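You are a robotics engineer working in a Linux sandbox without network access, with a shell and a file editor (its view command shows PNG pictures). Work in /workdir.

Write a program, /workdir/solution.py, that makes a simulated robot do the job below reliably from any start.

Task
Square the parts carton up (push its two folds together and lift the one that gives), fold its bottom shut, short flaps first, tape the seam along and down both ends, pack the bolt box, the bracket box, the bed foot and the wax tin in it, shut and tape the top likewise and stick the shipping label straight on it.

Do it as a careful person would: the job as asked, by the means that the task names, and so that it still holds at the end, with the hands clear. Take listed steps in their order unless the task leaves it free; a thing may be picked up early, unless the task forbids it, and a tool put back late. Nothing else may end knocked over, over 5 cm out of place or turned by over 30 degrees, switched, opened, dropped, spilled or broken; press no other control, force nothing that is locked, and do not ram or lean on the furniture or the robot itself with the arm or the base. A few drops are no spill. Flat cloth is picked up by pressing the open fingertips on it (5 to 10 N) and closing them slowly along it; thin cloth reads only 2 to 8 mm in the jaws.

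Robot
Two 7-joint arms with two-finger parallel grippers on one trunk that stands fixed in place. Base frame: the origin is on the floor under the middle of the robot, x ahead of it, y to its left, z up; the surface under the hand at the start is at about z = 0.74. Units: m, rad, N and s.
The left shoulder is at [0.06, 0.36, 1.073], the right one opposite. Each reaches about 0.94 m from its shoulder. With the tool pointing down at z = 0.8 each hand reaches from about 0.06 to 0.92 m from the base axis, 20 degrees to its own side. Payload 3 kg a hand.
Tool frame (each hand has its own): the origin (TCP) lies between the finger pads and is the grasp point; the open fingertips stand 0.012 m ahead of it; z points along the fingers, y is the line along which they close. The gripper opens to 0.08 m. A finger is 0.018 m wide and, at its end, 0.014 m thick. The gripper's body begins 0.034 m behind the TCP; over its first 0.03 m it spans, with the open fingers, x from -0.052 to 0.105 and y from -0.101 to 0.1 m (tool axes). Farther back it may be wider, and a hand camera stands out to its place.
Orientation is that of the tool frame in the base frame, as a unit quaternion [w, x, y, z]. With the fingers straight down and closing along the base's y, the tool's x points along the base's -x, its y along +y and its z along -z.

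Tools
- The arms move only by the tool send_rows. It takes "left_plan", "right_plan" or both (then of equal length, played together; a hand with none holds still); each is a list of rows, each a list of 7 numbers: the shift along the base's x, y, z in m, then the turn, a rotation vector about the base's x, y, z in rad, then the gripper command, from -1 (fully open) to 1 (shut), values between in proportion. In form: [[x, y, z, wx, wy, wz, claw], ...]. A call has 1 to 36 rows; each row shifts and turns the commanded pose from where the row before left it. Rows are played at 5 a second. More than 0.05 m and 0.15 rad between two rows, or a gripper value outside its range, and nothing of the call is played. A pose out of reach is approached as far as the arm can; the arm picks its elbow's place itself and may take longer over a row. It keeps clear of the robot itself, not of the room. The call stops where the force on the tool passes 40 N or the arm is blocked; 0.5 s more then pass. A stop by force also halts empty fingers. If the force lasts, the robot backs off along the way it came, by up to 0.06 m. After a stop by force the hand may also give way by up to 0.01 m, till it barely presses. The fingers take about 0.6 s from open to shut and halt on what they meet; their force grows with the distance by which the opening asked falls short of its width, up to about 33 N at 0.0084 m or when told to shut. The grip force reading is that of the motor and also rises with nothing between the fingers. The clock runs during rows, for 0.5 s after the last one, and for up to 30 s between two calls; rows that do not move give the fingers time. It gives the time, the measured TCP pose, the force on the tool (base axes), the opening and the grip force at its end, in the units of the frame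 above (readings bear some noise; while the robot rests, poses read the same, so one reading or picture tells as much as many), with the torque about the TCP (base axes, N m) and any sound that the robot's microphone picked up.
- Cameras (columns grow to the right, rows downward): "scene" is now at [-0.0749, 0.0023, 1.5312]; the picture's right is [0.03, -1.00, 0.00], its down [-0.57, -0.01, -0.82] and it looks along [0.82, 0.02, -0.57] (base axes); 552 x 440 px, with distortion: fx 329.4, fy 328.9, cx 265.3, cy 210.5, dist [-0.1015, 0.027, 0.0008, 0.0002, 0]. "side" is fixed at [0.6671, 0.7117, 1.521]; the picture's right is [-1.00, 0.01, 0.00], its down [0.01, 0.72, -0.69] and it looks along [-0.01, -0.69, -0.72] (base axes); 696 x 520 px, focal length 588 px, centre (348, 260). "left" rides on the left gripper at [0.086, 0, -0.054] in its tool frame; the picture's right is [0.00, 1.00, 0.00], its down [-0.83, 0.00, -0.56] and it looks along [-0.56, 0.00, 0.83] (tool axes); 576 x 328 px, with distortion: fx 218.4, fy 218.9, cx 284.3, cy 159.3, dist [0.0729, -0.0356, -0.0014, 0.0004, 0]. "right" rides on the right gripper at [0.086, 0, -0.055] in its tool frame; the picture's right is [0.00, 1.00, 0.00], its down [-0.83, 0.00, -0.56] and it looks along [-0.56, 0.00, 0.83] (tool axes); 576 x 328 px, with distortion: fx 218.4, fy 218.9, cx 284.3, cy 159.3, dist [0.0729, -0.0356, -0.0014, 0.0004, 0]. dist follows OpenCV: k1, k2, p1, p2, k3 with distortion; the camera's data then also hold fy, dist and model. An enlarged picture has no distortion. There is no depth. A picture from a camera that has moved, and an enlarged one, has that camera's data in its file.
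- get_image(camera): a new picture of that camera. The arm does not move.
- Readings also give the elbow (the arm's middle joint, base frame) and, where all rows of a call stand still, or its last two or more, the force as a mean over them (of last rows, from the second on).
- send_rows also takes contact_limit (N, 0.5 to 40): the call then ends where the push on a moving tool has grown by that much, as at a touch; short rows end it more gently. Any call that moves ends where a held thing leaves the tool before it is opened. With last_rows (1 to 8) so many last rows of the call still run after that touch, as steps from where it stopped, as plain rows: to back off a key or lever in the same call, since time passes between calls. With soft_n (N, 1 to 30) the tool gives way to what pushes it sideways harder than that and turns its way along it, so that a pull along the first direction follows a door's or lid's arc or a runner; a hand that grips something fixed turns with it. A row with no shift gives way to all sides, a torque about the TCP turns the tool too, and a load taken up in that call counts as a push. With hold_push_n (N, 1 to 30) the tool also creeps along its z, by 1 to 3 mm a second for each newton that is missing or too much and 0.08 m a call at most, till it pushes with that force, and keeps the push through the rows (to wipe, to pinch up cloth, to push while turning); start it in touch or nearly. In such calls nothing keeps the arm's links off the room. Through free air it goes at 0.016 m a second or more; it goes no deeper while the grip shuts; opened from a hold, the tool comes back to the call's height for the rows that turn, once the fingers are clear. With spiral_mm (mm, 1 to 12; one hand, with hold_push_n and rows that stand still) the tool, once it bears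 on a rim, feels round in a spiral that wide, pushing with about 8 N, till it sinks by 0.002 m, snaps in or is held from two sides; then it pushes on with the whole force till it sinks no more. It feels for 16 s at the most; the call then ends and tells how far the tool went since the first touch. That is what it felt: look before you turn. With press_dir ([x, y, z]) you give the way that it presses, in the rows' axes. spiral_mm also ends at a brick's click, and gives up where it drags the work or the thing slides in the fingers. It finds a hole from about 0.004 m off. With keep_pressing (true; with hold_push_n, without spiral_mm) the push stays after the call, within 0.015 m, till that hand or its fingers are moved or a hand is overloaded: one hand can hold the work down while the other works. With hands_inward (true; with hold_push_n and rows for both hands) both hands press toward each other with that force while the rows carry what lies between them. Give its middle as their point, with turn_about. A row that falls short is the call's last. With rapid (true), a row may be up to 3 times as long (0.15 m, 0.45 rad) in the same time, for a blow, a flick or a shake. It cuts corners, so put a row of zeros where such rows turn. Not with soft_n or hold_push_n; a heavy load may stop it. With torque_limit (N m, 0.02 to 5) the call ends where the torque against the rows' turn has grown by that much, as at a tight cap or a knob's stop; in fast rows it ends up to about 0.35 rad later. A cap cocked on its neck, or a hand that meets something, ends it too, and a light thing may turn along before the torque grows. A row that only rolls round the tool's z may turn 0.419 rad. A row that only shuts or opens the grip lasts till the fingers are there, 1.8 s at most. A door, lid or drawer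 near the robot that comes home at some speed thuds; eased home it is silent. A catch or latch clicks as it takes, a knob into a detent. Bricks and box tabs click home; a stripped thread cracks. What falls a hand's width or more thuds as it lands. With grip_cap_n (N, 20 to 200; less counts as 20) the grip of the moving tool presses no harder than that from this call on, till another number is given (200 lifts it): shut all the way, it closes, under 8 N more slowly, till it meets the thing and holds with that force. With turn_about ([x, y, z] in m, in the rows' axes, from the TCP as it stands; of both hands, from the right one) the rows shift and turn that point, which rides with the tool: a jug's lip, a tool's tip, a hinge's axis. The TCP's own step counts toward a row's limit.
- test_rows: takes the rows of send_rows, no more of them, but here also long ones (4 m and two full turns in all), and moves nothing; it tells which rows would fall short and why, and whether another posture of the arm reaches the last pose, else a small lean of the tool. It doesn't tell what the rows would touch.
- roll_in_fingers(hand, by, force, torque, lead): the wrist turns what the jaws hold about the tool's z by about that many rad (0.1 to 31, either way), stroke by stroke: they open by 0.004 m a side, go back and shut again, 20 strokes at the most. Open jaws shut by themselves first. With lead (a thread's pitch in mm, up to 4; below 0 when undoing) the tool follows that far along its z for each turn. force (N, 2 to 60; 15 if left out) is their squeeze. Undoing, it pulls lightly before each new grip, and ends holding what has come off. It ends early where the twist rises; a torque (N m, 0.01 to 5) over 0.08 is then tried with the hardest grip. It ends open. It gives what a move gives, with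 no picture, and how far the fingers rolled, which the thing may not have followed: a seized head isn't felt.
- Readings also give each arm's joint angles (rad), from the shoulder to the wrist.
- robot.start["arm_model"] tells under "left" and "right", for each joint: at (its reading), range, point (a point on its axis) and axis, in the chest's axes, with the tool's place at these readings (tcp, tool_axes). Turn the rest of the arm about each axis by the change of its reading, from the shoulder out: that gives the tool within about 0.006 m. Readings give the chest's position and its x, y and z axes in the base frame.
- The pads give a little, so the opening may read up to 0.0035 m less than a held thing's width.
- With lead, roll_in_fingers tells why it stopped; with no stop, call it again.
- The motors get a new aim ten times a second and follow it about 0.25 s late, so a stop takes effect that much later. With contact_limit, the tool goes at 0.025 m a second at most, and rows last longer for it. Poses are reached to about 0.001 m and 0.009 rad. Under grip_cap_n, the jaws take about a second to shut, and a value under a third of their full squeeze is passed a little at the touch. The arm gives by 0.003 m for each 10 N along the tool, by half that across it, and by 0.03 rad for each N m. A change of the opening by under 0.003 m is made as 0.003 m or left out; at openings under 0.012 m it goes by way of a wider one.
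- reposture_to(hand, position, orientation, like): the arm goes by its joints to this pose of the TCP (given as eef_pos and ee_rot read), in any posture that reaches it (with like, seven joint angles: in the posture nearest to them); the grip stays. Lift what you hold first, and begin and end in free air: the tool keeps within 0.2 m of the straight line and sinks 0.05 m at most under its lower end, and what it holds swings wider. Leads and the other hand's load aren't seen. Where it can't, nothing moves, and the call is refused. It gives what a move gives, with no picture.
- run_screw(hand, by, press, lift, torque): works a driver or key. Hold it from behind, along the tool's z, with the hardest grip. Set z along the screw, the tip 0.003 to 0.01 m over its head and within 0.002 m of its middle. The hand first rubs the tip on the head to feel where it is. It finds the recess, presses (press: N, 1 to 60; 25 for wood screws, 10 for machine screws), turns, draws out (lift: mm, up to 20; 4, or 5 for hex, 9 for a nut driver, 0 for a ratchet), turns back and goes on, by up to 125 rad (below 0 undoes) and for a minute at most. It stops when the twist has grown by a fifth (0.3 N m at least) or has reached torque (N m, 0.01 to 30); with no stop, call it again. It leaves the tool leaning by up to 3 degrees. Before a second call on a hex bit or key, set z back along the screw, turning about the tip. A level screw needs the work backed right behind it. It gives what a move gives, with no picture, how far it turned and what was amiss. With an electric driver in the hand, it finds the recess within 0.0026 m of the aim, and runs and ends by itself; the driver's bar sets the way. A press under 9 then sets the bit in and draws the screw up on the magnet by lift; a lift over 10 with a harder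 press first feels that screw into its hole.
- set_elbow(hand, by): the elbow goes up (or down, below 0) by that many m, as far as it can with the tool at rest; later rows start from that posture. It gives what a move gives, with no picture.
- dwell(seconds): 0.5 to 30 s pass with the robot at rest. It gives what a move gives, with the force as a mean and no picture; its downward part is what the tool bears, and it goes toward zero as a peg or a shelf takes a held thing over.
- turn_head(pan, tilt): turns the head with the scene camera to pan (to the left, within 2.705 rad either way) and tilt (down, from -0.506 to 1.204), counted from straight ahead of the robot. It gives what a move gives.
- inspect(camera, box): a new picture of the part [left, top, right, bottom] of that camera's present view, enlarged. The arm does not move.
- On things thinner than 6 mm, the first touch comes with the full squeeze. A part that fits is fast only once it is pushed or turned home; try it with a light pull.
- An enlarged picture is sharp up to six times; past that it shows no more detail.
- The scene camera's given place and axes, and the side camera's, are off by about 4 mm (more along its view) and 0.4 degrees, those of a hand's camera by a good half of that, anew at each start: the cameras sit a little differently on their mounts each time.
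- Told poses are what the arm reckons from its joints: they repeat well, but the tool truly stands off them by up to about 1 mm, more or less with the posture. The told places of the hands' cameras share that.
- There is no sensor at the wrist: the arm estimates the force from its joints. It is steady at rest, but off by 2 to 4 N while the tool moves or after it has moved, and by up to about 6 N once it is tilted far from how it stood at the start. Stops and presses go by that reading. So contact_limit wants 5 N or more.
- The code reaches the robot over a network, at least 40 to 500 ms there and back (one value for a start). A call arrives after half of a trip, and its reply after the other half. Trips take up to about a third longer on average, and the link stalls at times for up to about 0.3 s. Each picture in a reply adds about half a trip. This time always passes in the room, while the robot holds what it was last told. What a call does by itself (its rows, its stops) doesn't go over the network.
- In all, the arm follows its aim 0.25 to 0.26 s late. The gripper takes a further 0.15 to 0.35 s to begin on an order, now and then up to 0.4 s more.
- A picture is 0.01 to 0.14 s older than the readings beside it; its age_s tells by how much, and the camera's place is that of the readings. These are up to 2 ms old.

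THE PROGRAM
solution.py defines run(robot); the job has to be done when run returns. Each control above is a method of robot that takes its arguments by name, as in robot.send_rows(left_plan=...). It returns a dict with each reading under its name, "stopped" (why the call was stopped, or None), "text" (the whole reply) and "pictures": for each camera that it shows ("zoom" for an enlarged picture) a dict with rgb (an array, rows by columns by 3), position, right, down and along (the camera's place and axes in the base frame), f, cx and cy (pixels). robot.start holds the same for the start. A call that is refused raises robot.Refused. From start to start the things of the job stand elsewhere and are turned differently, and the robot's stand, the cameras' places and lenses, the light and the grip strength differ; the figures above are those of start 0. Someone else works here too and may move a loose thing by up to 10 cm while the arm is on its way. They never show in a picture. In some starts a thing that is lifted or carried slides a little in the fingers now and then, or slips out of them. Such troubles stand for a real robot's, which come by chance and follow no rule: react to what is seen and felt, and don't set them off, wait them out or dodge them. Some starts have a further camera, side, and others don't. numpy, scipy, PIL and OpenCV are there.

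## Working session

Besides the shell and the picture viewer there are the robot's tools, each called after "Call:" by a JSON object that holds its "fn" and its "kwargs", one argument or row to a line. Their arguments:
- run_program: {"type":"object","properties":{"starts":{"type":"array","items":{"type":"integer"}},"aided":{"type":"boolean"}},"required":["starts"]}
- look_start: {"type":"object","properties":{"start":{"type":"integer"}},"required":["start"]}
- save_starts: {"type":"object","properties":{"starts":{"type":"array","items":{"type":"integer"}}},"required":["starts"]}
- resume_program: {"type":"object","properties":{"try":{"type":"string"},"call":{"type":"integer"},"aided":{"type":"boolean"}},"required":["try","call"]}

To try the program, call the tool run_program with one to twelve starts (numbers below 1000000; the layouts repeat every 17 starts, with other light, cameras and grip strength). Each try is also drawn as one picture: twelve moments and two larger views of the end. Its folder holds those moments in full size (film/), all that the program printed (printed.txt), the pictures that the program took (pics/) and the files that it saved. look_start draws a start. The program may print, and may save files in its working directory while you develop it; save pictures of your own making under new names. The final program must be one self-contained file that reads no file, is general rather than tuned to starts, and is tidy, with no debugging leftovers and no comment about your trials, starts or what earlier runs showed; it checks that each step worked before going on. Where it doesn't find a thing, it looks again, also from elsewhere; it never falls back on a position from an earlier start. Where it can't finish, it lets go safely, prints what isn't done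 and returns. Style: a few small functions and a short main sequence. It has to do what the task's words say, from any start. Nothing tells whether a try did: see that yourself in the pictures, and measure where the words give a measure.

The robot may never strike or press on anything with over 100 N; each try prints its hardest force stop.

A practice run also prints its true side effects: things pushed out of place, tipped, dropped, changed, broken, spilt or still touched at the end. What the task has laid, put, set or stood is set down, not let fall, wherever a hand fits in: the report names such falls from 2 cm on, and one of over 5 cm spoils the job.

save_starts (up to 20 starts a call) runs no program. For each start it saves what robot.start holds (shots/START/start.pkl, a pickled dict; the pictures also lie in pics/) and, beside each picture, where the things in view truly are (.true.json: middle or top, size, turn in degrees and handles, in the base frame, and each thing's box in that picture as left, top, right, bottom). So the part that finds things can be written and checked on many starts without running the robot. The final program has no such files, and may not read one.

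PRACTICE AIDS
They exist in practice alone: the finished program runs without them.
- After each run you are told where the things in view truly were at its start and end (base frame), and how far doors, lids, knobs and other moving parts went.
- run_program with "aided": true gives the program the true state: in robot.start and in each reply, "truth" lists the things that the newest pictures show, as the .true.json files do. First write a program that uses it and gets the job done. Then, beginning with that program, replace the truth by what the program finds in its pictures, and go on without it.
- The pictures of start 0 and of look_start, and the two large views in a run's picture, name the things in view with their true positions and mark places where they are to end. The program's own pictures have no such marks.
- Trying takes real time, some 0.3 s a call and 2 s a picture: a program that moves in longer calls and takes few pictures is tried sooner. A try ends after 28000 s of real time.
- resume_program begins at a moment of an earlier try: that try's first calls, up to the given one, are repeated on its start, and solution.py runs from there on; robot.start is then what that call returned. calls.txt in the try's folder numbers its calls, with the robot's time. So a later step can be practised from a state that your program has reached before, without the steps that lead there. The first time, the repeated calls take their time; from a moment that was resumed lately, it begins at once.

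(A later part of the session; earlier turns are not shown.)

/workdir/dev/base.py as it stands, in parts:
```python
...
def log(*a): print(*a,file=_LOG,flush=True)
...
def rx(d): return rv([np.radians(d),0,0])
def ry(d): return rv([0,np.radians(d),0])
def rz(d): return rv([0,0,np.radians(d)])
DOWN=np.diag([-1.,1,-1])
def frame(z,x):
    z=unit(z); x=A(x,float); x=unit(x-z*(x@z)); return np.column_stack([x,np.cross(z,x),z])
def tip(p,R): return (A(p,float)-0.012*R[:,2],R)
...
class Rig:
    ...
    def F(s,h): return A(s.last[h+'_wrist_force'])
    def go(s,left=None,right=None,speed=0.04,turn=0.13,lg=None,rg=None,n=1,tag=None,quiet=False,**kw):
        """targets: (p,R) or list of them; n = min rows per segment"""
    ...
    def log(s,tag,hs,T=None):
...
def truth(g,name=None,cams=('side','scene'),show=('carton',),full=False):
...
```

View /tmp/m.png

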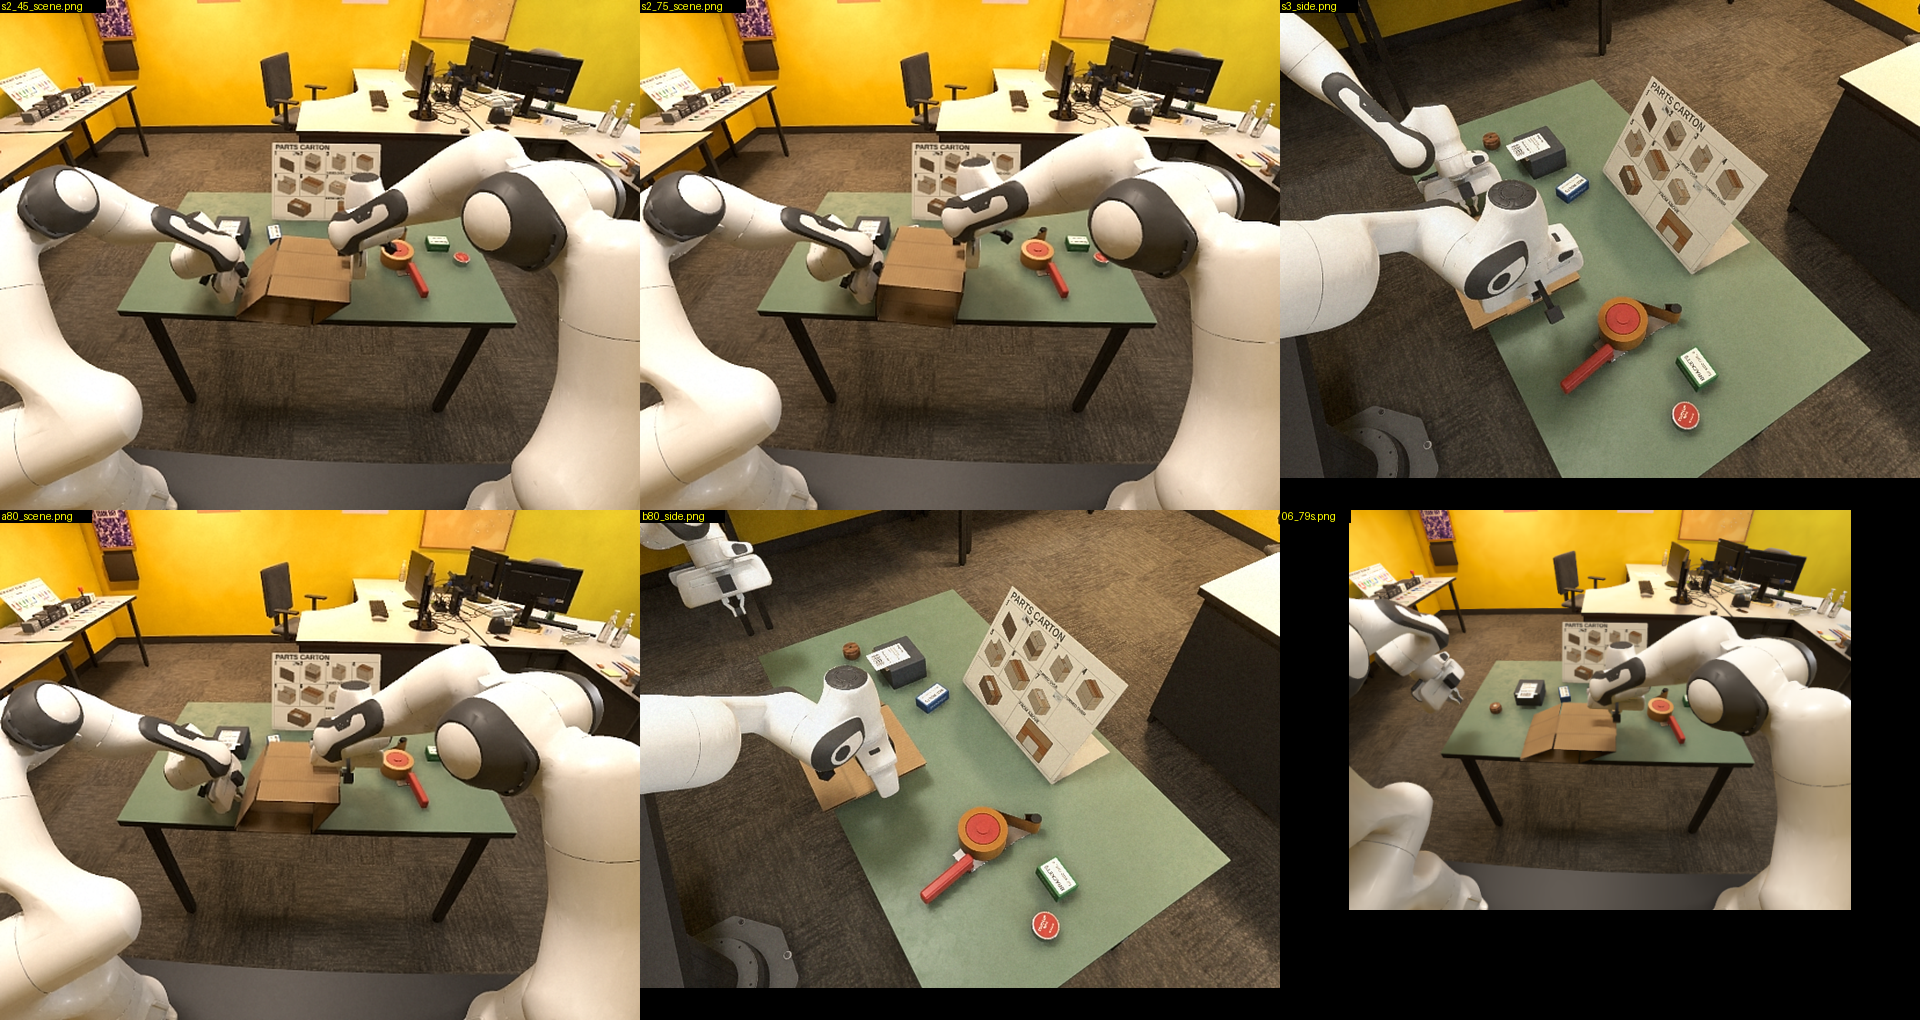

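```bash
cd /workdir; cat > dev/kin.py <<'EOF'
import numpy as np, pickle
from scipy.spatial.transform import Rotation as Rot
A=np.array
def _skew(a): return A([[0,-a[2],a[1]],[a[2],0,-a[0]],[-a[1],a[0],0]])
class Arm:
    def __init__(s,m,chest=(0,0,1.0729)):
        s.at=A(m['at']); s.lim=A(m['range']); s.pt=A(m['point'])+chest; s.ax=A(m['axis']); s.ax/=np.linalg.norm(s.ax,axis=1)[:,None]
        s.p=A(m['tcp'])+chest; s.R=Rot.from_matrix(A(m['tool_axes']).T).as_matrix()
        s.K=[_skew(a) for a in s.ax]; s.K2=[k@k for k in s.K]
    def fk(s,q):
        R=np.eye(3); t=np.zeros(3); P=[]; X=[]
        for i in range(7):
            P.append(R@s.pt[i]+t); X.append(R@s.ax[i])
            d=q[i]-s.at[i]; E=np.eye(3)+np.sin(d)*s.K[i]+(1-np.cos(d))*s.K2[i]
            t=t+R@(s.pt[i]-E@s.pt[i]); R=R@E
        return R@s.p+t,R@s.R,A(P),A(X)
    def ik(s,p,R,q,iters=60,rest=None,margin=0.03):
        q=A(q,float)
        for it in range(iters):
            pp,RR,P,X=s.fk(q)
            e=np.r_[p-pp,0.3*Rot.from_matrix(R@RR.T).as_rotvec()]
            if np.linalg.norm(e)<2e-4 and (rest is None or it>8): break
            J=np.vstack([np.cross(X,pp-P).T,0.3*X.T])
            free=np.ones(7)
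            for _ in range(3):
                Jf=J*free; G=Jf.T@np.linalg.inv(Jf@Jf.T+1e-4*np.eye(6))
                dq=G@e
                if rest is not None and it<iters-8: dq+=(np.diag(free)-G@Jf)@(0.2*(rest-q))
                hit=((q+dq<s.lim[:,0]+margin)&(dq<0)|(q+dq>s.lim[:,1]-margin)&(dq>0))&(free>0)&((q<s.lim[:,0]+margin+1e-6)|(q>s.lim[:,1]-margin-1e-6))
                if not hit.any(): break
                free[hit]=0
            q=np.clip(q+dq*min(1,0.3/max(abs(dq).max(),1e-9)),s.lim[:,0]+margin,s.lim[:,1]-margin)
        return q,np.linalg.norm(e)
    def slack(s,q): return np.minimum(q-s.lim[:,0],s.lim[:,1]-q)
def load(n=0):
    d=pickle.load(open(f'/workdir/shots/{n}/start.pkl','rb'))
    return {h:Arm(d['arm_model'][h]) for h in('left','right')}
def solutions(arm,p,R,n=40,seed=0):
    rng=np.random.default_rng(seed); out=[]
    for i in range(n):
        q0=rng.uniform(arm.lim[:,0],arm.lim[:,1])*0.8 if i else arm.at
        q,e=arm.ik(p,R,q0)
        if e<1e-3: out.append(q)
    return out
def follow(arm,poses,q,show=True,sub=4):
    from scipy.spatial.transform import Slerp
    q=A(q,float); p0,R0=arm.fk(q)[:2]; out=[]
    for p,R in poses:
        w=Rot.from_matrix(R@R0.T).as_rotvec(); n=max(1,int(np.ceil(max(np.linalg.norm(w)/0.15,np.linalg.norm(p-p0)/0.04)))); worst=0
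        for k in range(1,n+1):
            q,e=arm.ik(p0+(p-p0)*k/n,Rot.from_rotvec(w*k/n).as_matrix()@R0,q); worst=max(worst,e)
        p0,R0=p,R; P=arm.fk(q)[2]; out.append((q,worst))
        if show: print(q.round(2),'err %.3f'%worst,'slack %.2f(j%d)'%(arm.slack(q).min(),arm.slack(q).argmin()+1),'elb',P[3].round(2),'wr',P[5].round(2))
    return out
EOF
cat > /tmp/a.py <<'EOF'
import sys,os; sys.path.insert(0,'/workdir/dev'); os.chdir('/tmp')
from base import *; from kin import *
arms=load()
def pinch(side,th,toe,c=A([0.60,0.05,0.7435]),up=0):
    s=1 if side=='left' else -1
    t=np.radians(th); h=A([0,-np.cos(t),np.sin(t)]); nrm=A([0,np.sin(t),np.cos(t)])*s
    a=np.radians(toe); d=-np.cos(a)*A([1,0,0])+np.sin(a)*nrm
    p=A([0,s*0.11,0])+h*0.075+A([-0.047,0,0])+d*0.06
    Rr=ry(up); o=A([0,0,0.075])
    return c+o+Rr@(p-o)+A([0,0,0.06*min(1,up/30)]),Rr@frame(-d,h)
for h in ('left','right'):
    print(h)
    follow(arms[h],[pinch(h,27,0),pinch(h,60,15),pinch(h,90,20),pinch(h,120,15),pinch(h,145,0),pinch(h,90,20),pinch(h,90,20,up=45),pinch(h,90,20,up=90)],arms[h].at)
EOF
python3 /tmp/a.py
```

```text
left
[ 2.21  1.7  -1.02  2.04  2.83 -0.25  1.22] err 0.099 slack 0.03(j5) elb [-0.07  0.07  0.99] wr [ 0.27 -0.02  0.81]
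[ 2.36  1.7  -1.09  2.38  2.83  0.21  1.73] err 0.099 slack 0.03(j5) elb [-0.11  0.09  0.99] wr [0.26 0.06 0.87]
[ 2.34  1.7  -1.17  2.52  2.83  0.46  2.05] err 0.160 slack 0.03(j5) elb [-0.1   0.08  1.  ] wr [0.28 0.1  0.92]
[ 2.09  1.7  -1.29  2.61  2.83  0.89  2.05] err 0.256 slack 0.03(j5) elb [-0.02  0.05  1.01] wr [0.34 0.18 0.97]
[-0.74  1.13  0.7   2.68  2.81  1.88  0.2 ] err 0.276 slack 0.05(j5) elb [0.33 0.53 1.15] wr [0.29 0.28 0.85]
[-0.45  0.73  0.6   2.71  2.83  1.65 -0.43] err 0.000 slack 0.03(j5) elb [0.32 0.43 1.26] wr [0.31 0.29 0.9 ]
[-1.42  1.43  1.14  2.74  2.83  0.92 -1.07] err 0.174 slack 0.03(j5) elb [0.18 0.66 1.08] wr [0.34 0.33 0.94]
[-0.56  0.59  0.99  1.87  2.83 -0.55  0.53] err 0.246 slack 0.03(j5) elb [0.28 0.42 1.31] wr [0.59 0.22 1.16]
right
[ 0.63  0.73  0.14  2.49 -2.4   1.69  1.08] err 0.000 slack 0.46(j5) elb [ 0.27 -0.19  1.25] wr [ 0.29 -0.13  0.87]
[ 0.81  0.73 -0.05  2.54 -2.58  1.8   0.61] err 0.000 slack 0.28(j5) elb [ 0.25 -0.16  1.25] wr [ 0.28 -0.15  0.86]
[ 0.93  0.59 -0.18  2.56 -2.71  1.54  0.09] err 0.000 slack 0.16(j5) elb [ 0.22 -0.17  1.29] wr [ 0.3  -0.14  0.91]
[ 1.04  0.56 -0.18  2.45 -2.48  1.27 -0.52] err 0.000 slack 0.39(j5) elb [ 0.19 -0.16  1.3 ] wr [ 0.31 -0.08  0.93]
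[ 1.15  0.78 -0.14  2.21 -2.08  1.41 -1.04] err 0.000 slack 0.78(j5) elb [ 0.19 -0.11  1.24] wr [ 0.29 -0.01  0.87]
[ 0.98  0.6  -0.21  2.56 -2.69  1.53  0.11] err 0.000 slack 0.17(j5) elb [ 0.21 -0.17  1.29] wr [ 0.3  -0.14  0.91]
[ 0.04  0.14  0.44  2.28 -2.75  0.11 -0.1 ] err 0.002 slack 0.11(j5) elb [ 0.18 -0.32  1.38] wr [ 0.45 -0.16  1.15]
[ 0.03  0.49  0.37  1.75 -2.83 -0.55  0.14] err 0.095 slack 0.03(j5) elb [ 0.28 -0.32  1.31] wr [ 0.6  -0.17  1.15]
```

```bash
cd /workdir; cat > /tmp/b.py <<'EOF'
exec(open('/tmp/a.py').read().split("for h in ('left','right'):")[0])
for h in ('left','right'):
  for a in ((27,0),(90,20),(145,0)):
    print(h,a)
    S=solutions(arms[h],*pinch(h,*a),n=150)
    S=[q for q in S if abs(q[4])<2.0]
    S.sort(key=lambda q:-arms[h].slack(q).min())
    for q in S[:4]:
        P=arms[h].fk(q)[2]; print(q.round(2),'slack %.2f(j%d)'%(arms[h].slack(q).min(),arms[h].slack(q).argmin()+1),'elb',P[3].round(2),'wr',P[5].round(2))
EOF
python3 /tmp/b.py
```

```text
left (27, 0)
[ 1.73  1.01 -0.71  2.36 -1.95  1.04 -0.82] slack 0.68(j4) elb [0.07 0.05 1.19] wr [0.29 0.07 0.86]
[ 1.64  0.95 -0.64  2.36 -1.99  1.12 -0.85] slack 0.67(j4) elb [0.09 0.06 1.2 ] wr [0.29 0.07 0.86]
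[ 1.62  0.94 -0.62  2.37 -1.99  1.14 -0.85] slack 0.67(j4) elb [0.09 0.06 1.21] wr [0.29 0.07 0.86]
[ 1.89  1.16 -0.83  2.34 -1.87  0.87 -0.76] slack 0.57(j2) elb [0.02 0.04 1.15] wr [0.29 0.06 0.86]
left (90, 20)
left (145, 0)
[-1.   -1.59  2.22  2.5  -1.99  0.58  1.85] slack 0.13(j2) elb [-0.05  0.06  1.02] wr [0.29 0.15 0.84]
[ 2.21  1.7  -0.93  2.48 -1.98  0.47  1.91] slack 0.03(j2) elb [-0.07  0.07  0.98] wr [0.29 0.15 0.84]
[-0.93 -1.7   2.21  2.48 -1.98  0.47  1.91] slack 0.03(j2) elb [-0.07  0.07  0.98] wr [0.29 0.15 0.84]
right (27, 0)
[ 1.78  1.07 -0.76  2.41 -1.97  1.01  1.48] slack 0.59(j7) elb [ 0.05 -0.05  1.17] wr [ 0.29 -0.09  0.86]
[-1.31 -1.12  2.34  2.4  -1.94  0.94  1.51] slack 0.52(j3) elb [ 0.04 -0.05  1.16] wr [ 0.29 -0.09  0.86]
[-1.33 -1.1   2.36  2.41 -1.95  0.97  1.5 ] slack 0.50(j3) elb [ 0.04 -0.05  1.16] wr [ 0.29 -0.09  0.86]
[-1.35 -1.08  2.37  2.41 -1.97  0.99  1.49] slack 0.49(j3) elb [ 0.05 -0.05  1.17] wr [ 0.29 -0.09  0.86]
right (90, 20)
right (145, 0)
[ 1.44  0.84 -0.41  2.2  -1.96  1.24 -0.97] slack 0.84(j4) elb [ 0.13 -0.08  1.23] wr [0.29 0.   0.87]
[ 1.34  0.82 -0.32  2.2  -2.    1.3  -0.99] slack 0.83(j4) elb [ 0.15 -0.09  1.23] wr [ 0.29 -0.    0.87]
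[ 1.61  0.92 -0.58  2.19 -1.88  1.11 -0.93] slack 0.81(j2) elb [ 0.09 -0.06  1.21] wr [0.29 0.   0.87]
[ 1.68  0.96 -0.63  2.18 -1.85  1.06 -0.92] slack 0.77(j2) elb [ 0.08 -0.06  1.2 ] wr [0.29 0.01 0.87]
```

```bash
cd /workdir; cat > dev/e5.py <<'EOF'
def at(p,R,local): return (A(p,float)-R@A(local,float),R)
def run(robot):
    g=Rig(robot)
    g.go(left=tip([0.715,0.02,0.76],DOWN),right=([0.5,-0.4,1.0],DOWN))
    g.go(left=tip([0.715,0.02,0.748],DOWN),speed=0.003)
    p=g.cmd['left'][0]
    g.go(left=(p+[-0.1,0.0,0],DOWN),speed=0.01)
    g.go(left=(p+[-0.1,0.0,0.1],DOWN))
    T=truth(g,None,cams=('scene',))
    c=T['parts carton']['centre']
    x=c[0]; yl=c[1]+0.11; yr=c[1]-0.26
    def L(dy,z,t=0):
        R=rx(-t)@rz(-90)@DOWN
        return at([x,yl+dy,z+0.018*np.sin(np.radians(t))],R,[-0.009,0,0.012])
    # right: outer finger's inner tip edge at given point
    gap=0.06
    def Rr(y,z,t): return at([x,y,z],rx(t)@DOWN,[0,-gap/2,0.012])
    g.go(left=L(0.015,0.82),right=Rr(yr-0.015,0.82,15),lg=-0.25,rg=1-2*gap/0.08)
    g.go(left=L(0.015,0.742),right=Rr(yr-0.015,0.744,15),speed=0.02)
    g.go(left=L(0.0,0.742),right=Rr(yr-0.003,0.744,15),speed=0.005)
    for i in range(12):
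        g.go(right=Rr(yr+i*0.003,0.744,15),speed=0.003)
        if abs(g.last['right_wrist_force'][1])>10: break
    truth(g,'s1',cams=('scene',))
    y0=yr+i*0.003
    def P(a,press=0,pre=0):
        t=np.radians(a)
        tilt=15+10*min(1,a/60)
        # inner finger tip on top wall
        R=rx(tilt)@DOWN
        corner=A([x,yl-0.22-0.15*np.cos(t)-0.0035*np.sin(t)+pre,0.747+0.15*np.sin(t)-press])
        dz=gap*np.sin(np.radians(tilt))-0.005
        dy=(dz/np.tan(t) if a>90-tilt else dz*np.tan(np.radians(tilt)))
        return Rr(corner[1]+dy,corner[2]-dz,tilt)
    pre=y0-yr
    g.go(right=[P(a,0,pre) for a in (5,10,15)],speed=0.005)
    truth(g,'s15',cams=('scene',))
    g.go(right=[P(a,0,pre) for a in (20,25,30)],speed=0.005)
    truth(g,'s30',cams=('scene',))
    g.go(right=[P(a,0,pre*(50-a)/20) for a in (35,40,45,50)],speed=0.01)
    truth(g,'s50',cams=('scene',))
    g.go(right=[P(a) for a in (55,60,65,70,75,80,85)],left=[L(0,0.742,t) for t in (5,10,15,20,25,28,30)],speed=0.01)
    truth(g,'s85')
    for pr in (0.003,0.006,0.009,0.012,0.015):
        g.go(right=P(85,pr),speed=0.003)
        if g.F('right')[2]>12: break
    p,R=g.cmd['left']
    g.go(left=[(p+[0,0.03,0.02],R),(p+[-0.1,0.2,0.25],R)])
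    truth(g,'b85')
    g.go(right=[P(a,pr) for a in range(90,111,5)],speed=0.01)
    truth(g,'c110')
    g.go(right=[P(a,0.005) for a in range(115,141,5)],speed=0.01)
    truth(g,'c140')
    p,R=g.cmd['right']
    g.go(right=[P(a,-0.01) for a in range(140,69,-10)],speed=0.01)
    truth(g,'d')
    g.go(right=(g.cmd['right'][0]+[0,-0.1,0.1],None),speed=0.02)
    truth(g,'e')
    robot.dwell(seconds=20)
    truth(g,'f',cams=('scene',))
EOF
cat dev/base.py dev/e5.py > solution.py
```

```text
(no output)
```

Call:
{"fn": "run_program", "kwargs": {
  "starts": [14],
  "aided": true
}}

```text
start 14: the program ran to its end; ended at 91 s after 43 calls; force stops 3, the hardest at 43 N; side effects: none; picture: runs/008_start14/film.png
truly, at the start (base frame, m): parts carton middle [0.715, 0.095, 0.742], turned -90.0 degrees; bolt box middle [0.91, 0.174, 0.756], turned -165.0 degrees; parts carton inside top [0.67, 0.095, 0.818], turned -90.0 degrees; bracket box middle [0.879, -0.418, 0.757], turned 89.0 degrees; bed foot middle [0.792, 0.47, 0.758], turned 39.0 degrees; wax tin middle [0.799, -0.483, 0.752], turned 31.0 degrees; shipping label middle [0.856, 0.33, 0.815], turned -90.0 degrees; parts carton right bottom flap middle [0.63, -0.09, 0.744], turned to -0.0 degrees (shut 90.0, open 0.0); parts carton back bottom flap middle [0.626, -0.055, 0.751], turned to 0.0 degrees (shut 90.0, open 0.0); parts carton right wall middle [0.715, -0.09, 0.744], turned to 2.0 degrees (shut 90.0, open 0.0); parts carton back wall middle [0.715, -0.055, 0.751], turned to 178.0 degrees (shut 90.0, open 0.0); parts carton left bottom flap middle [0.63, 0.13, 0.748], turned to 0.0 degrees (shut 90.0, open 0.0); red tape gun middle [0.764, -0.271, 0.769], turned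 10.0 degrees; parts carton front bottom flap middle [0.626, 0.095, 0.742], turned to 0.0 degrees (shut 90.0, open 0.0); parts carton left wall middle [0.715, 0.13, 0.748], turned to 2.0 degrees (shut 90.0, open 0.0); parts carton back top flap middle [0.804, -0.055, 0.751], turned to 0.0 degrees (shut 90.0, open 0.0)
truly, at the end (base frame, m): parts carton middle [0.611, 0.302, 0.742], turned -88.0 degrees; bolt box middle [0.91, 0.174, 0.756], turned -165.0 degrees; parts carton inside top [0.567, 0.3, 0.819], turned -88.0 degrees; bracket box middle [0.879, -0.418, 0.757], turned 89.0 degrees; bed foot middle [0.792, 0.47, 0.758], turned 39.0 degrees; wax tin middle [0.799, -0.483, 0.752], turned 31.0 degrees; shipping label middle [0.856, 0.33, 0.815], turned -90.0 degrees; parts carton left bottom flap middle [0.525, 0.334, 0.748], turned to 0.3 degrees (shut 90.0, open 0.0); parts carton left wall middle [0.61, 0.337, 0.748], turned to 2.0 degrees (shut 90.0, open 0.0); parts carton front bottom flap middle [0.523, 0.299, 0.742], turned to -0.3 degrees (shut 90.0, open 0.0); red tape gun middle [0.764, -0.271, 0.769], turned 10.0 degrees; parts carton left top flap middle [0.695, 0.341, 0.748], turned to 0.2 degrees (shut 90.0, open 0.0); parts carton front top flap middle [0.7, 0.306, 0.742], turned to -0.0 degrees (shut 90.0, open 0.0); parts carton right wall middle [0.619, 0.117, 0.744], turned to 2.0 degrees (shut 90.0, open 0.0); parts carton right bottom flap middle [0.534, 0.114, 0.744], turned to -0.2 degrees (shut 90.0, open 0.0); parts carton right top flap middle [0.704, 0.121, 0.744], turned to 0.0 degrees (shut 90.0, open 0.0)
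truly, parts that move: parts carton right bottom flap turns from 90 (shut) to 0 (open) degrees: -0 at the start, -0.2 to -0 on the way, -0.2 at the end; parts carton back bottom flap turns from 90 (shut) to 0 (open) degrees: 0 at the start, 0 to 0.4 on the way, 0.4 at the end; parts carton right wall turns from 90 (shut) to 0 (open) degrees: 2 at the start, 2 to 2.4 on the way, 2 at the end; parts carton back wall turns from 90 (shut) to 0 (open) degrees: 178 at the start, 177.6 to 178 on the way, 178 at the end; parts carton left bottom flap turns from 90 (shut) to 0 (open) degrees: 0 at the start, 0 to 0.3 on the way, 0.3 at the end; parts carton front bottom flap turns from 90 (shut) to 0 (open) degrees: 0 at the start, -0.3 to 0.1 on the way, -0.3 at the end; parts carton left wall turns from 90 (shut) to 0 (open) degrees: 2 at the start, 2 to 2.5 on the way, 2 at the end; parts carton back top flap turns from 90 (shut) to 0 (open) degrees: 0 at the start, 0 to 0.4 on the way, 0.4 at the end
```

```bash
cd /workdir; cat $(ls -d runs/*/|tail -1)log.txt | cut -c1-220
```

```text
[t=3.7]  l:[0.715  0.0202 0.7723] F=[ 1.8 -0.4 -2.6] g=0.08 r:[ 0.5004 -0.3992  1.0001] F=[-0.3  0.2 -0.3] g=0.08  
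[t=5.3]  l:[0.7155 0.0198 0.7644] F=[-0.5 -1.8  5.1] g=0.0798 ERR 0.004  
[t=8.2]  l:[0.6174 0.0202 0.7647] F=[3.1 0.6 3.2] g=0.08 ERR 0.005  
[t=10.5]  l:[0.6152 0.0194 0.8596] F=[ 0.2  0.4 -3.8] g=0.08  
   T  :[0.623, 0.095, 0.742] y-90.0 t0 bB=0 bT=0 bW=178 fB=0 fT=0 lB=0 lW=2 rB=-0 rW=2
[t=15.2]  l:[0.6233 0.2287 0.8319] F=[ 1.  -1.2 -3.3] g=0.0499 r:[ 0.623  -0.1548  0.8393] F=[-0.1  0.5  1.4] g=0.06  
[t=16.9]  l:[0.623  0.2287 0.7536] F=[-0.6 -0.1 -4.3] g=0.0499 r:[ 0.6226 -0.1547  0.7635] F=[-0.2 -0.2  1.6] g=0.0598  
[t=18.4]  l:[0.6228 0.2138 0.7535] F=[ 0.8  0.2 -3.9] g=0.0499 r:[ 0.6232 -0.1429  0.7637] F=[-1.1 -1.6  2. ] g=0.0602  
[t=19.5]  r:[ 0.6234 -0.1398  0.7636] F=[-0.3 -1.  -0.5] g=0.06  
[t=20.5]  r:[ 0.6232 -0.1381  0.7637] F=[-1.  -4.3  1.5] g=0.0606  
[t=21.6]  r:[ 0.6236 -0.1366  0.7638] F=[-0.5 -6.6  0.3] g=0.0611 ERR 0.004  
[t=22.6]  r:[ 0.6238 -0.1348  0.7636] F=[ 0.2 -9.3  2.1] g=0.0618 ERR 0.005  
[t=23.7]  r:[ 0.6248 -0.1331  0.7639] F=[ -0.3 -11.5   0.9] g=0.0624 ERR 0.006  
   T s1 :[0.623, 0.099, 0.742] y-90.0 t0 bB=0 bT=0 bW=178 fB=0 lB=0 lT=0 lW=2 rB=-0 rW=2
[t=26.6]  r:[ 0.6252 -0.1286  0.7932] F=[  0.5 -17.    0.8] g=0.0638 ERR 0.009  
   T s15 :[0.624, 0.102, 0.75] y-90.0 t4 bB=0 bT=0 bW=178 fB=0 lB=0 lT=0 lW=2 rB=-0 rW=2
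[t=29.8]  r:[ 0.6264 -0.1189  0.83  ] F=[  0.1 -27.3   4.4] g=0.0659 ERR 0.015  
   T s30 :[0.624, 0.108, 0.761] y-90.0 t10 bB=0 bT=0 bW=178 fB=0 lB=0 lT=0 lW=2 rB=-0 rW=2
[t=32.8]  r:[ 0.6251 -0.0886  0.8682] F=[  0.1 -13.1   4.3] g=0.0624 ERR 0.006  
   T s50 :[0.624, 0.104, 0.778] y-90.0 t19 bB=0 bT=0 bW=178 fB=0 lB=0 lT=0 lW=2 rB=-0 rW=2
[t=35.8]  l:[0.6228 0.2313 0.7542] F=[ 0.3  0.9 -0.8] g=0.0499 ERR 0.013 RERR 0.270 r:[ 0.6283 -0.0647  0.894 ] F=[-1.1 -0.4  1. ] g=0.0774 ERR 0.058 RERR 0.046  stopped in row 8 (right hand): the force on the tool passe
   T s85 :[0.626, 0.117, 0.786] y-89.0 t24 bB=0 bT=0 bW=178 fB=0 lB=0 lT=0 lW=2 rB=-0 rT=-0
[t=40.6]  r:[ 0.6327 -0.0471  0.9022] F=[-0.4 -1.2 -0.7] g=0.0768 ERR 0.041 RERR 0.055  stopped in row 14 (right hand): the force on the tool passed its limit at 40 N (the readings are from after th
[t=43.9]  r:[ 0.6331 -0.0323  0.9047] F=[ 0.7 -0.3 -0.2] g=0.0766 ERR 0.029 RERR 0.043  stopped in row 13 (right hand): the force on the tool passed its limit at 43 N (the readings are from after th
[t=47.1]  r:[ 0.6299 -0.0252  0.899 ] F=[  1.9 -31.7  15.9] g=0.0653 ERR 0.021  
[t=49.8]  l:[0.5245 0.4579 1.0028] F=[-1.1 -0.7 -2.2] g=0.0499 ERR 0.027  
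   T b85 :[0.611, 0.186, 0.785] y-87.0 t23 bB=0 bT=-0 bW=178 fB=-0 fT=0 lT=0 lW=2 rB=-0 rT=0
[t=54.1]  r:[0.6163 0.0638 0.8742] F=[-0.8 -1.5  0.2] g=0.0598 ERR 0.019  
   T c110 :[0.61, 0.264, 0.779] y-88.0 t20 bB=0 bT=-0 bW=178 fB=-0 fT=0 lT=0 lW=2 rB=-0 rT=0
[t=58.4]  r:[0.6232 0.0953 0.8413] F=[-2.2 -1.3  0.5] g=0.0598  
   T c140 :[0.612, 0.308, 0.769] y-87.0 t14 bB=0 bT=-0 bW=178 fB=-0 fT=0 lB=0 lW=2 rB=-0 rT=0
[t=65.0]  r:[ 0.6236 -0.0404  0.9013] F=[-1.4 -0.3  1.7] g=0.0597  
   T d :[0.611, 0.302, 0.742] y-88.0 t0 bB=0 bT=0 bW=178 fB=-0 fT=-0 lB=0 lT=0 lW=2 rB=-0
[t=68.6]  r:[ 0.6236 -0.1407  1.001 ] F=[-0.1 -1.1  0.3] g=0.0597  
   T e :[0.611, 0.302, 0.742] y-88.0 t0 bB=0 bT=0 bW=178 fB=-0 fT=-0 lB=0 lT=0 lW=2
   T f :[0.611, 0.302, 0.742] y-88.0 t0 bB=0 bT=0 bW=178 fB=-0 fT=-0 lB=0 lT=0 lW=2
```

```bash
cd /workdir; head -8 runs/008_start14/calls.txt; cat > dev/e6.py <<'EOF'
def at(p,R,local): return (A(p,float)-R@A(local,float),R)
def finger(side,kind,lean,p):
    """closed fingers; p = contact point (x,y) and lowest tip height z"""
    s=1 if side=='left' else -1
    R=rx(-s*lean)@(rz(-90*s) if kind=='A' else np.eye(3))@DOWN
    w=0.009 if kind=='A' else 0.014
    loc=A([-w,0,0.012]) if kind=='A' else A([0,-s*w,0.012])
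    return at(A(p)+[0,0,max(0,2*w*np.sin(np.radians(lean)))],R,loc)
def run(robot):
    g=Rig(robot)
    for lk,ll,rk,rl in [('C',0,'C',0),('C',4,'C',-4),('C',0,'C',-8),('A',0,'A',0),('A',6,'A',-6),('A',0,'C',-4)]:
        T=truth(g,None,cams=('scene',),show=())
        if 'parts carton' not in T: T=truth(g,None,show=())
        c=T['parts carton']['centre']
        x=c[0]; yl=c[1]+0.11; yr=c[1]-0.26
        log('=====',lk,ll,rk,rl,c)
        L=lambda d,z: finger('left',lk,ll,[x,yl+d,z]); R=lambda d,z: finger('right',rk,rl,[x,yr-d,z])
        g.go(left=L(0.012,0.79),right=R(0.012,0.79),lg=1,rg=1,quiet=True)
        g.go(left=L(0.012,0.741),right=R(0.012,0.741),speed=0.015,quiet=True)
        done=False
        for d,lift in ((0.004,0),(0.008,0),(0.008,0.008),(0.012,0.008),(0.015,0.008)):
            g.go(left=L(-d,0.741),right=R(-d,0.741+lift),speed=0.004)
            T=truth(g,None,cams=('scene',),show=())
            w=[v['now'] for k,v in T.items() if 'wall' in k]
            log('    ',d,lift,w,T.get('parts carton',{}).get('tilt'))
            if min(w[0],180-w[0])>5 or g.last['stopped']: break
        g.go(left=[L(0.012,0.742),L(0.012,0.79)],right=[R(0.012,0.745),R(0.012,0.79)],speed=0.01,quiet=True)
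EOF
cat dev/base.py dev/e6.py > solution.py
```

```text
1 3.7 s send_rows
2 5.3 s send_rows
3 8.2 s send_rows
4 10.5 s send_rows
5 10.8 s get_image
6 15.2 s send_rows
7 16.9 s send_rows
8 18.4 s send_rows
```

Call:
{"fn": "resume_program", "kwargs": {
  "try": "008_start14",
  "call": 4,
  "aided": true
}}

```text
start 14: the program ran to its end; ended at 104 s after 80 calls; force stops 1, the hardest at 40 N; side effects: none; picture: runs/009_start14/film.png
truly, at the start (base frame, m): parts carton middle [0.715, 0.095, 0.742], turned -90.0 degrees; bolt box middle [0.91, 0.174, 0.756], turned -165.0 degrees; parts carton inside top [0.67, 0.095, 0.818], turned -90.0 degrees; bracket box middle [0.879, -0.418, 0.757], turned 89.0 degrees; bed foot middle [0.792, 0.47, 0.758], turned 39.0 degrees; wax tin middle [0.799, -0.483, 0.752], turned 31.0 degrees; shipping label middle [0.856, 0.33, 0.815], turned -90.0 degrees; parts carton right bottom flap middle [0.63, -0.09, 0.744], turned to -0.0 degrees (shut 90.0, open 0.0); parts carton back bottom flap middle [0.626, -0.055, 0.751], turned to 0.0 degrees (shut 90.0, open 0.0); parts carton right wall middle [0.715, -0.09, 0.744], turned to 2.0 degrees (shut 90.0, open 0.0); parts carton back wall middle [0.715, -0.055, 0.751], turned to 178.0 degrees (shut 90.0, open 0.0); parts carton left bottom flap middle [0.63, 0.13, 0.748], turned to 0.0 degrees (shut 90.0, open 0.0); red tape gun middle [0.764, -0.271, 0.769], turned 10.0 degrees; parts carton front bottom flap middle [0.626, 0.095, 0.742], turned to 0.0 degrees (shut 90.0, open 0.0); parts carton left wall middle [0.715, 0.13, 0.748], turned to 2.0 degrees (shut 90.0, open 0.0); parts carton back top flap middle [0.804, -0.055, 0.751], turned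 to 0.0 degrees (shut 90.0, open 0.0)
truly, at the end (base frame, m): parts carton middle [0.623, 0.101, 0.742], turned -90.0 degrees; bolt box middle [0.91, 0.174, 0.756], turned -165.0 degrees; parts carton inside top [0.579, 0.101, 0.818], turned -90.0 degrees; bracket box middle [0.879, -0.418, 0.757], turned 89.0 degrees; bed foot middle [0.792, 0.47, 0.758], turned 39.0 degrees; wax tin middle [0.799, -0.483, 0.752], turned 31.0 degrees; shipping label middle [0.856, 0.33, 0.815], turned -90.0 degrees; parts carton left wall middle [0.623, 0.137, 0.748], turned to 2.0 degrees (shut 90.0, open 0.0); parts carton right wall middle [0.623, -0.084, 0.744], turned to 2.0 degrees (shut 90.0, open 0.0); parts carton left bottom flap middle [0.538, 0.137, 0.748], turned to -0.0 degrees (shut 90.0, open 0.0); parts carton left top flap middle [0.708, 0.136, 0.748], turned to 0.0 degrees (shut 90.0, open 0.0); parts carton back wall middle [0.623, -0.048, 0.751], turned to 178.0 degrees (shut 90.0, open 0.0); parts carton right bottom flap middle [0.538, -0.083, 0.745], turned to 0.3 degrees (shut 90.0, open 0.0); parts carton front bottom flap middle [0.534, 0.102, 0.742], turned to 0.2 degrees (shut 90.0, open 0.0); parts carton front top flap middle [0.712, 0.101, 0.742], turned to 0.1 degrees (shut 90.0, open 0.0); parts carton back bottom flap middle [0.534, -0.048, 0.751], turned to 0.0 degrees (shut 90.0, open 0.0)
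truly, parts that move: parts carton right bottom flap turns from 90 (shut) to 0 (open) degrees: -0 at the start, -0.1 to 0.3 on the way, 0.3 at the end; parts carton back bottom flap turns from 90 (shut) to 0 (open) degrees: 0 at the start, 0 to 0 on the way, 0 at the end; parts carton right wall turns from 90 (shut) to 0 (open) degrees: 2 at the start, 2 to 4.5 on the way, 2 at the end; parts carton back wall turns from 90 (shut) to 0 (open) degrees: 178 at the start, 175.5 to 178 on the way, 178 at the end; parts carton left bottom flap turns from 90 (shut) to 0 (open) degrees: 0 at the start, 0 to 0 on the way, -0 at the end; parts carton front bottom flap turns from 90 (shut) to 0 (open) degrees: 0 at the start, 0 to 0.2 on the way, 0.2 at the end; parts carton left wall turns from 90 (shut) to 0 (open) degrees: 2 at the start, 2 to 4.5 on the way, 2 at the end; parts carton back top flap turns from 90 (shut) to 0 (open) degrees: 0 at the start, 0 to 0 on the way, 0 at the end
```

```bash
cd /workdir; cat $(ls -d runs/*/|tail -1)log.txt | grep -v '^   T' | sed 's/ERR [0-9.]*//g; s/g=[0-9.]*//g' | cut -c1-150
```

```text
===== C 0 C 0 [0.623, 0.095, 0.742]
[t=18.5]  l:[0.6236 0.217  0.7537] F=[-0.4  6.7 -0.4]  r:[ 0.622  -0.1792  0.7535] F=[-0.8 -6.3  0.2]    
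     0.004 0 [2.0, 2.0, 178.0] 0
[t=20.1]  l:[0.6236 0.217  0.7537] F=[ 0.  12.3 -0.4]   r:[ 0.6232 -0.1784  0.7534] F=[ -0.9 -12.5   0.7]    
     0.008 0 [2.0, 2.0, 178.0] 0
[t=21.9]  l:[0.6236 0.2171 0.7537] F=[ 0.2 12.5 -0.6]   r:[ 0.6227 -0.1784  0.7599] F=[ -0.6 -12.5  -0.7]    
     0.008 0.008 [2.0, 2.0, 178.0] 1
[t=23.5]  l:[0.624  0.2165 0.7537] F=[-0.4 20.1 -0.8]   r:[ 0.623  -0.1783  0.7598] F=[ -0.3 -20.3   0.2]    
     0.012 0.008 [4.5, 4.5, 175.5] 0
[t=25.0]  l:[0.6242 0.2166 0.7539] F=[ 0.  26.4  0.2]   r:[ 0.6233 -0.1778  0.7601] F=[  0.  -25.7   0.6]    
     0.015 0.008 [4.5, 4.5, 175.5] 0
===== C 4 C -4 [0.623, 0.094, 0.742]
[t=33.2]  l:[0.6233 0.2168 0.7548] F=[-0.2  4.7 -1.5]  r:[ 0.6222 -0.1794  0.7539] F=[ 0.3 -5.8  0.8]    
     0.004 0 [2.0, 2.0, 178.0] 0
[t=34.8]  l:[0.6232 0.216  0.7548] F=[ 0.2 10.6  1.4]   r:[ 0.6226 -0.1786  0.7537] F=[ -0.1 -13.6   2. ]    
     0.008 0 [2.0, 2.0, 178.0] 0
[t=36.6]  l:[0.6232 0.2162 0.7547] F=[ 0.3 10.9  1.1]   r:[ 0.6223 -0.1783  0.7603] F=[  0.  -12.   -0.8]    
     0.008 0.008 [2.0, 2.0, 178.0] 1
[t=38.2]  l:[0.6232 0.2153 0.7549] F=[-0.5 17.4  1.6]   r:[ 0.6218 -0.1778  0.76  ] F=[  0.3 -19.2  -0.6]    
     0.012 0.008 [2.0, 2.0, 178.0] 1
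[t=39.8]  l:[0.6243 0.2065 0.7594] F=[-3.9  7.8  8.9]   r:[ 0.6221 -0.1708  0.761 ] F=[  0.4 -10.4  -0.8]    
     0.015 0.008 [2.0, 2.0, 178.0] 1
===== C 0 C -8 [0.623, 0.124, 0.742]
[t=47.8]  l:[0.6232 0.2463 0.7536] F=[-0.4  5.5 -2.2]  r:[ 0.6224 -0.1489  0.7547] F=[-0.8 -7.3  1.7]    
     0.004 0 [2.0, 2.0, 178.0] 0
[t=49.4]  l:[0.6237 0.2461 0.7536] F=[ 0.4 11.7 -0.6]   r:[ 0.6223 -0.1481  0.7545] F=[ -1.4 -13.5   3. ]    
     0.008 0 [2.0, 2.0, 178.0] 0
[t=51.2]  l:[0.6237 0.2461 0.7536] F=[ 0.  11.7 -0.9]   r:[ 0.6217 -0.1479  0.761 ] F=[ -0.7 -12.6  -0.4]    
     0.008 0.008 [2.0, 2.0, 178.0] 1
[t=52.7]  l:[0.6239 0.2456 0.7536] F=[-0.9 18.4  0.6]   r:[ 0.6227 -0.1479  0.7609] F=[ -0.1 -19.9   0.7]    
     0.012 0.008 [4.4, 4.4, 175.6] 0
[t=54.4]  l:[0.6242 0.2454 0.7537] F=[ 0.3 24.4  0.6]   r:[ 0.6228 -0.1477  0.7608] F=[ -0.5 -24.8   1.2]    
     0.015 0.008 [4.4, 4.4, 175.6] 0
===== A 0 A 0 [0.623, 0.123, 0.742]
[t=64.6]  l:[0.6231 0.2408 0.753 ] F=[ 1.5  7.9 -1.6]  r:[ 0.6219 -0.1467  0.7528] F=[-0.8 -7.4  1.5]    
     0.004 0 [2.0, 2.0, 178.0] 0
[t=66.3]  l:[0.6238 0.2407 0.7527] F=[ 1.3 16.1 -0.4]   r:[ 0.6219 -0.1466  0.7528] F=[ -2.8 -17.1   3.8]    
     0.008 0 [2.0, 2.0, 178.0] 0
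[t=68.0]  l:[0.6238 0.2407 0.7527] F=[ 1.1 16.2 -0.2]   r:[ 0.623  -0.1466  0.7597] F=[  0.  -16.7  -0.4]    
     0.008 0.008 [2.0, 2.0, 178.0] 1
[t=69.6]  l:[0.6242 0.2408 0.7527] F=[ 1.3 22.3  0.3]   r:[ 0.6241 -0.1463  0.7601] F=[ -0.4 -23.2   0.1]    
     0.012 0.008 [2.0, 2.0, 178.0] 1
[t=71.2]  l:[0.624  0.2407 0.7527] F=[ 1.3 29.1  1.1]   r:[ 0.6239 -0.1462  0.7593] F=[ -0.2 -28.    0.2]    
     0.015 0.008 [4.5, 4.5, 175.5] 0
===== A 6 A -6 [0.622, 0.128, 0.742]
[t=79.9]  l:[0.6219 0.2489 0.7534] F=[-0.1  9.9 -3.4]   r:[ 0.6224 -0.1371  0.7605] F=[-10.9  -8.4  27.2]    
     0.004 0 [2.0, 2.0, 178.0] 2
[t=81.5]  l:[0.622  0.2487 0.7534] F=[ 0.6 17.7 -3.3]   r:[ 0.6228 -0.1371  0.7605] F=[-11.5 -15.9  29.2]    
     0.008 0 [2.0, 2.0, 178.0] 2
[t=83.4]  l:[0.6228 0.2467 0.754 ] F=[ 1.4  0.1 -2.5]   r:[ 0.6237 -0.1365  0.761 ] F=[-1.5 -0.4  1.3]    stopped in row 2 (right hand): the force on 
     0.008 0.008 [2.0, 2.0, 178.0] 2
===== A 0 C -4 [0.623, 0.108, 0.742]
[t=94.4]  l:[0.6231 0.2289 0.752 ] F=[ 0.2 11.5  2.8]   r:[ 0.6227 -0.1628  0.7535] F=[-3.5 -6.5  3.5]   
     0.004 0 [2.0, 2.0, 178.0] 0
[t=96.0]  l:[0.6232 0.2286 0.752 ] F=[-1.3 20.   4.2]   r:[ 0.6227 -0.1626  0.7536] F=[ -1.3 -14.3   3.3]    
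     0.008 0 [2.0, 2.0, 178.0] 0
[t=97.8]  l:[0.6233 0.2284 0.752 ] F=[-1.4 19.7  4.5]   r:[ 0.6229 -0.1627  0.76  ] F=[ -0.2 -14.2  -1. ]    
     0.008 0.008 [2.0, 2.0, 178.0] 1
[t=99.4]  l:[0.6233 0.2283 0.7523] F=[-0.1 26.2  4.5]   r:[ 0.6231 -0.1625  0.7595] F=[ -0.3 -21.6   0. ]    
     0.012 0.008 [4.2, 4.2, 175.8] 0
[t=101.0]  l:[0.6233 0.2281 0.7524] F=[-1.5 32.2  5.4]   r:[ 0.6236 -0.1623  0.7594] F=[ -0.2 -27.6   0.2]    
     0.015 0.008 [4.1, 4.1, 175.9] 0
```

```bash
cd /workdir; cat >> dev/base.py <<'EOF'
def at(p,R,local): return (A(p,float)-R@A(local,float),R)
EOF
cat > dev/e7.py <<'EOF'
def run(robot):
    g=Rig(robot)
    T=truth(g,None,cams=('scene',))
    c=T['parts carton']['centre']
    x=c[0]; yl=c[1]+0.11; yr=c[1]-0.26
    def L(dy,z,t=0): return at([x,yl+dy,z+0.018*np.sin(np.radians(t))],rx(-t)@rz(-90)@DOWN,[-0.009,0,0.012])
    def R(y,z): return at([x,y,z],DOWN,[0,0.014,0.012])
    g.go(left=L(0.012,0.79),right=R(yr-0.012,0.79),lg=1,rg=1,quiet=True)
    g.go(left=L(0.012,0.741),right=R(yr-0.012,0.741),speed=0.015,quiet=True)
    g.go(left=L(-0.008,0.741),right=R(yr+0.008,0.741),speed=0.004)
    g.go(left=L(-0.008,0.741),right=R(yr+0.008,0.749),speed=0.004)
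    g.go(left=L(-0.014,0.741),right=R(yr+0.016,0.749),speed=0.004)
    truth(g,None,cams=('scene',))
    def P(a,pre=0,dz=0):
        t=np.radians(a); return R(yr+0.15*(1-np.cos(t))+pre,0.741+0.15*(np.sin(t)-0.035)+dz)
    g.go(left=[L(-d,0.741) for d in (0.012,0.008,0.005,0.003)],right=[P(a,d) for a,d in ((8,0.014),(14,0.01),(20,0.006),(30,0.003))],speed=0.005)
    truth(g,None,cams=('scene',))
    g.go(left=[L(-0.002,0.741,t) for t in (0,0,6,12,18,18)],right=[P(a) for a in (40,50,60,70,80,85)],speed=0.01)
    truth(g,'s85')
    p=g.cmd['right'][0]
    g.go(right=([x,p[1]-0.011,0.897-0.034+0.002],DOWN),speed=0.01)
    truth(g,None,cams=('scene',))
    g.go(right=([x,p[1]-0.011,0.897-0.034-0.006],DOWN),speed=0.004)
    truth(g,None,cams=('scene',))
    pl,Rl=g.cmd['left']
    g.go(left=[(pl+[0,0.03,0.02],Rl),(pl+[-0.1,0.2,0.25],Rl)])
    T=truth(g,'b85')
    a0=[v['now'] for k,v in T.items() if 'left wall' in k or 'right wall' in k][0]
    p=g.cmd['right'][0]
    def Q(a,dz=0):
        t=np.radians(a); t0=np.radians(a0)
        return (p+[0,0.15*(np.cos(t0)-np.cos(t)),0.15*(np.sin(t)-np.sin(t0))+dz],DOWN)
    g.go(right=[Q(a) for a in range(95,116,5)],speed=0.01)
    truth(g,None,cams=('scene',))
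    g.go(right=[Q(a,0.003) for a in range(120,141,5)],speed=0.01)
    truth(g,'c140')
    g.go(right=[Q(a,0.012) for a in range(140,99,-10)],speed=0.01)
    truth(g,None,cams=('scene',))
    g.go(right=(g.cmd['right'][0]+[0,-0.1,0.08],None),speed=0.01)
    truth(g,'e')
    robot.dwell(seconds=20)
    truth(g,'f',cams=('scene',))
EOF
cat dev/base.py dev/e7.py > solution.py
```

```text
(no output)
```

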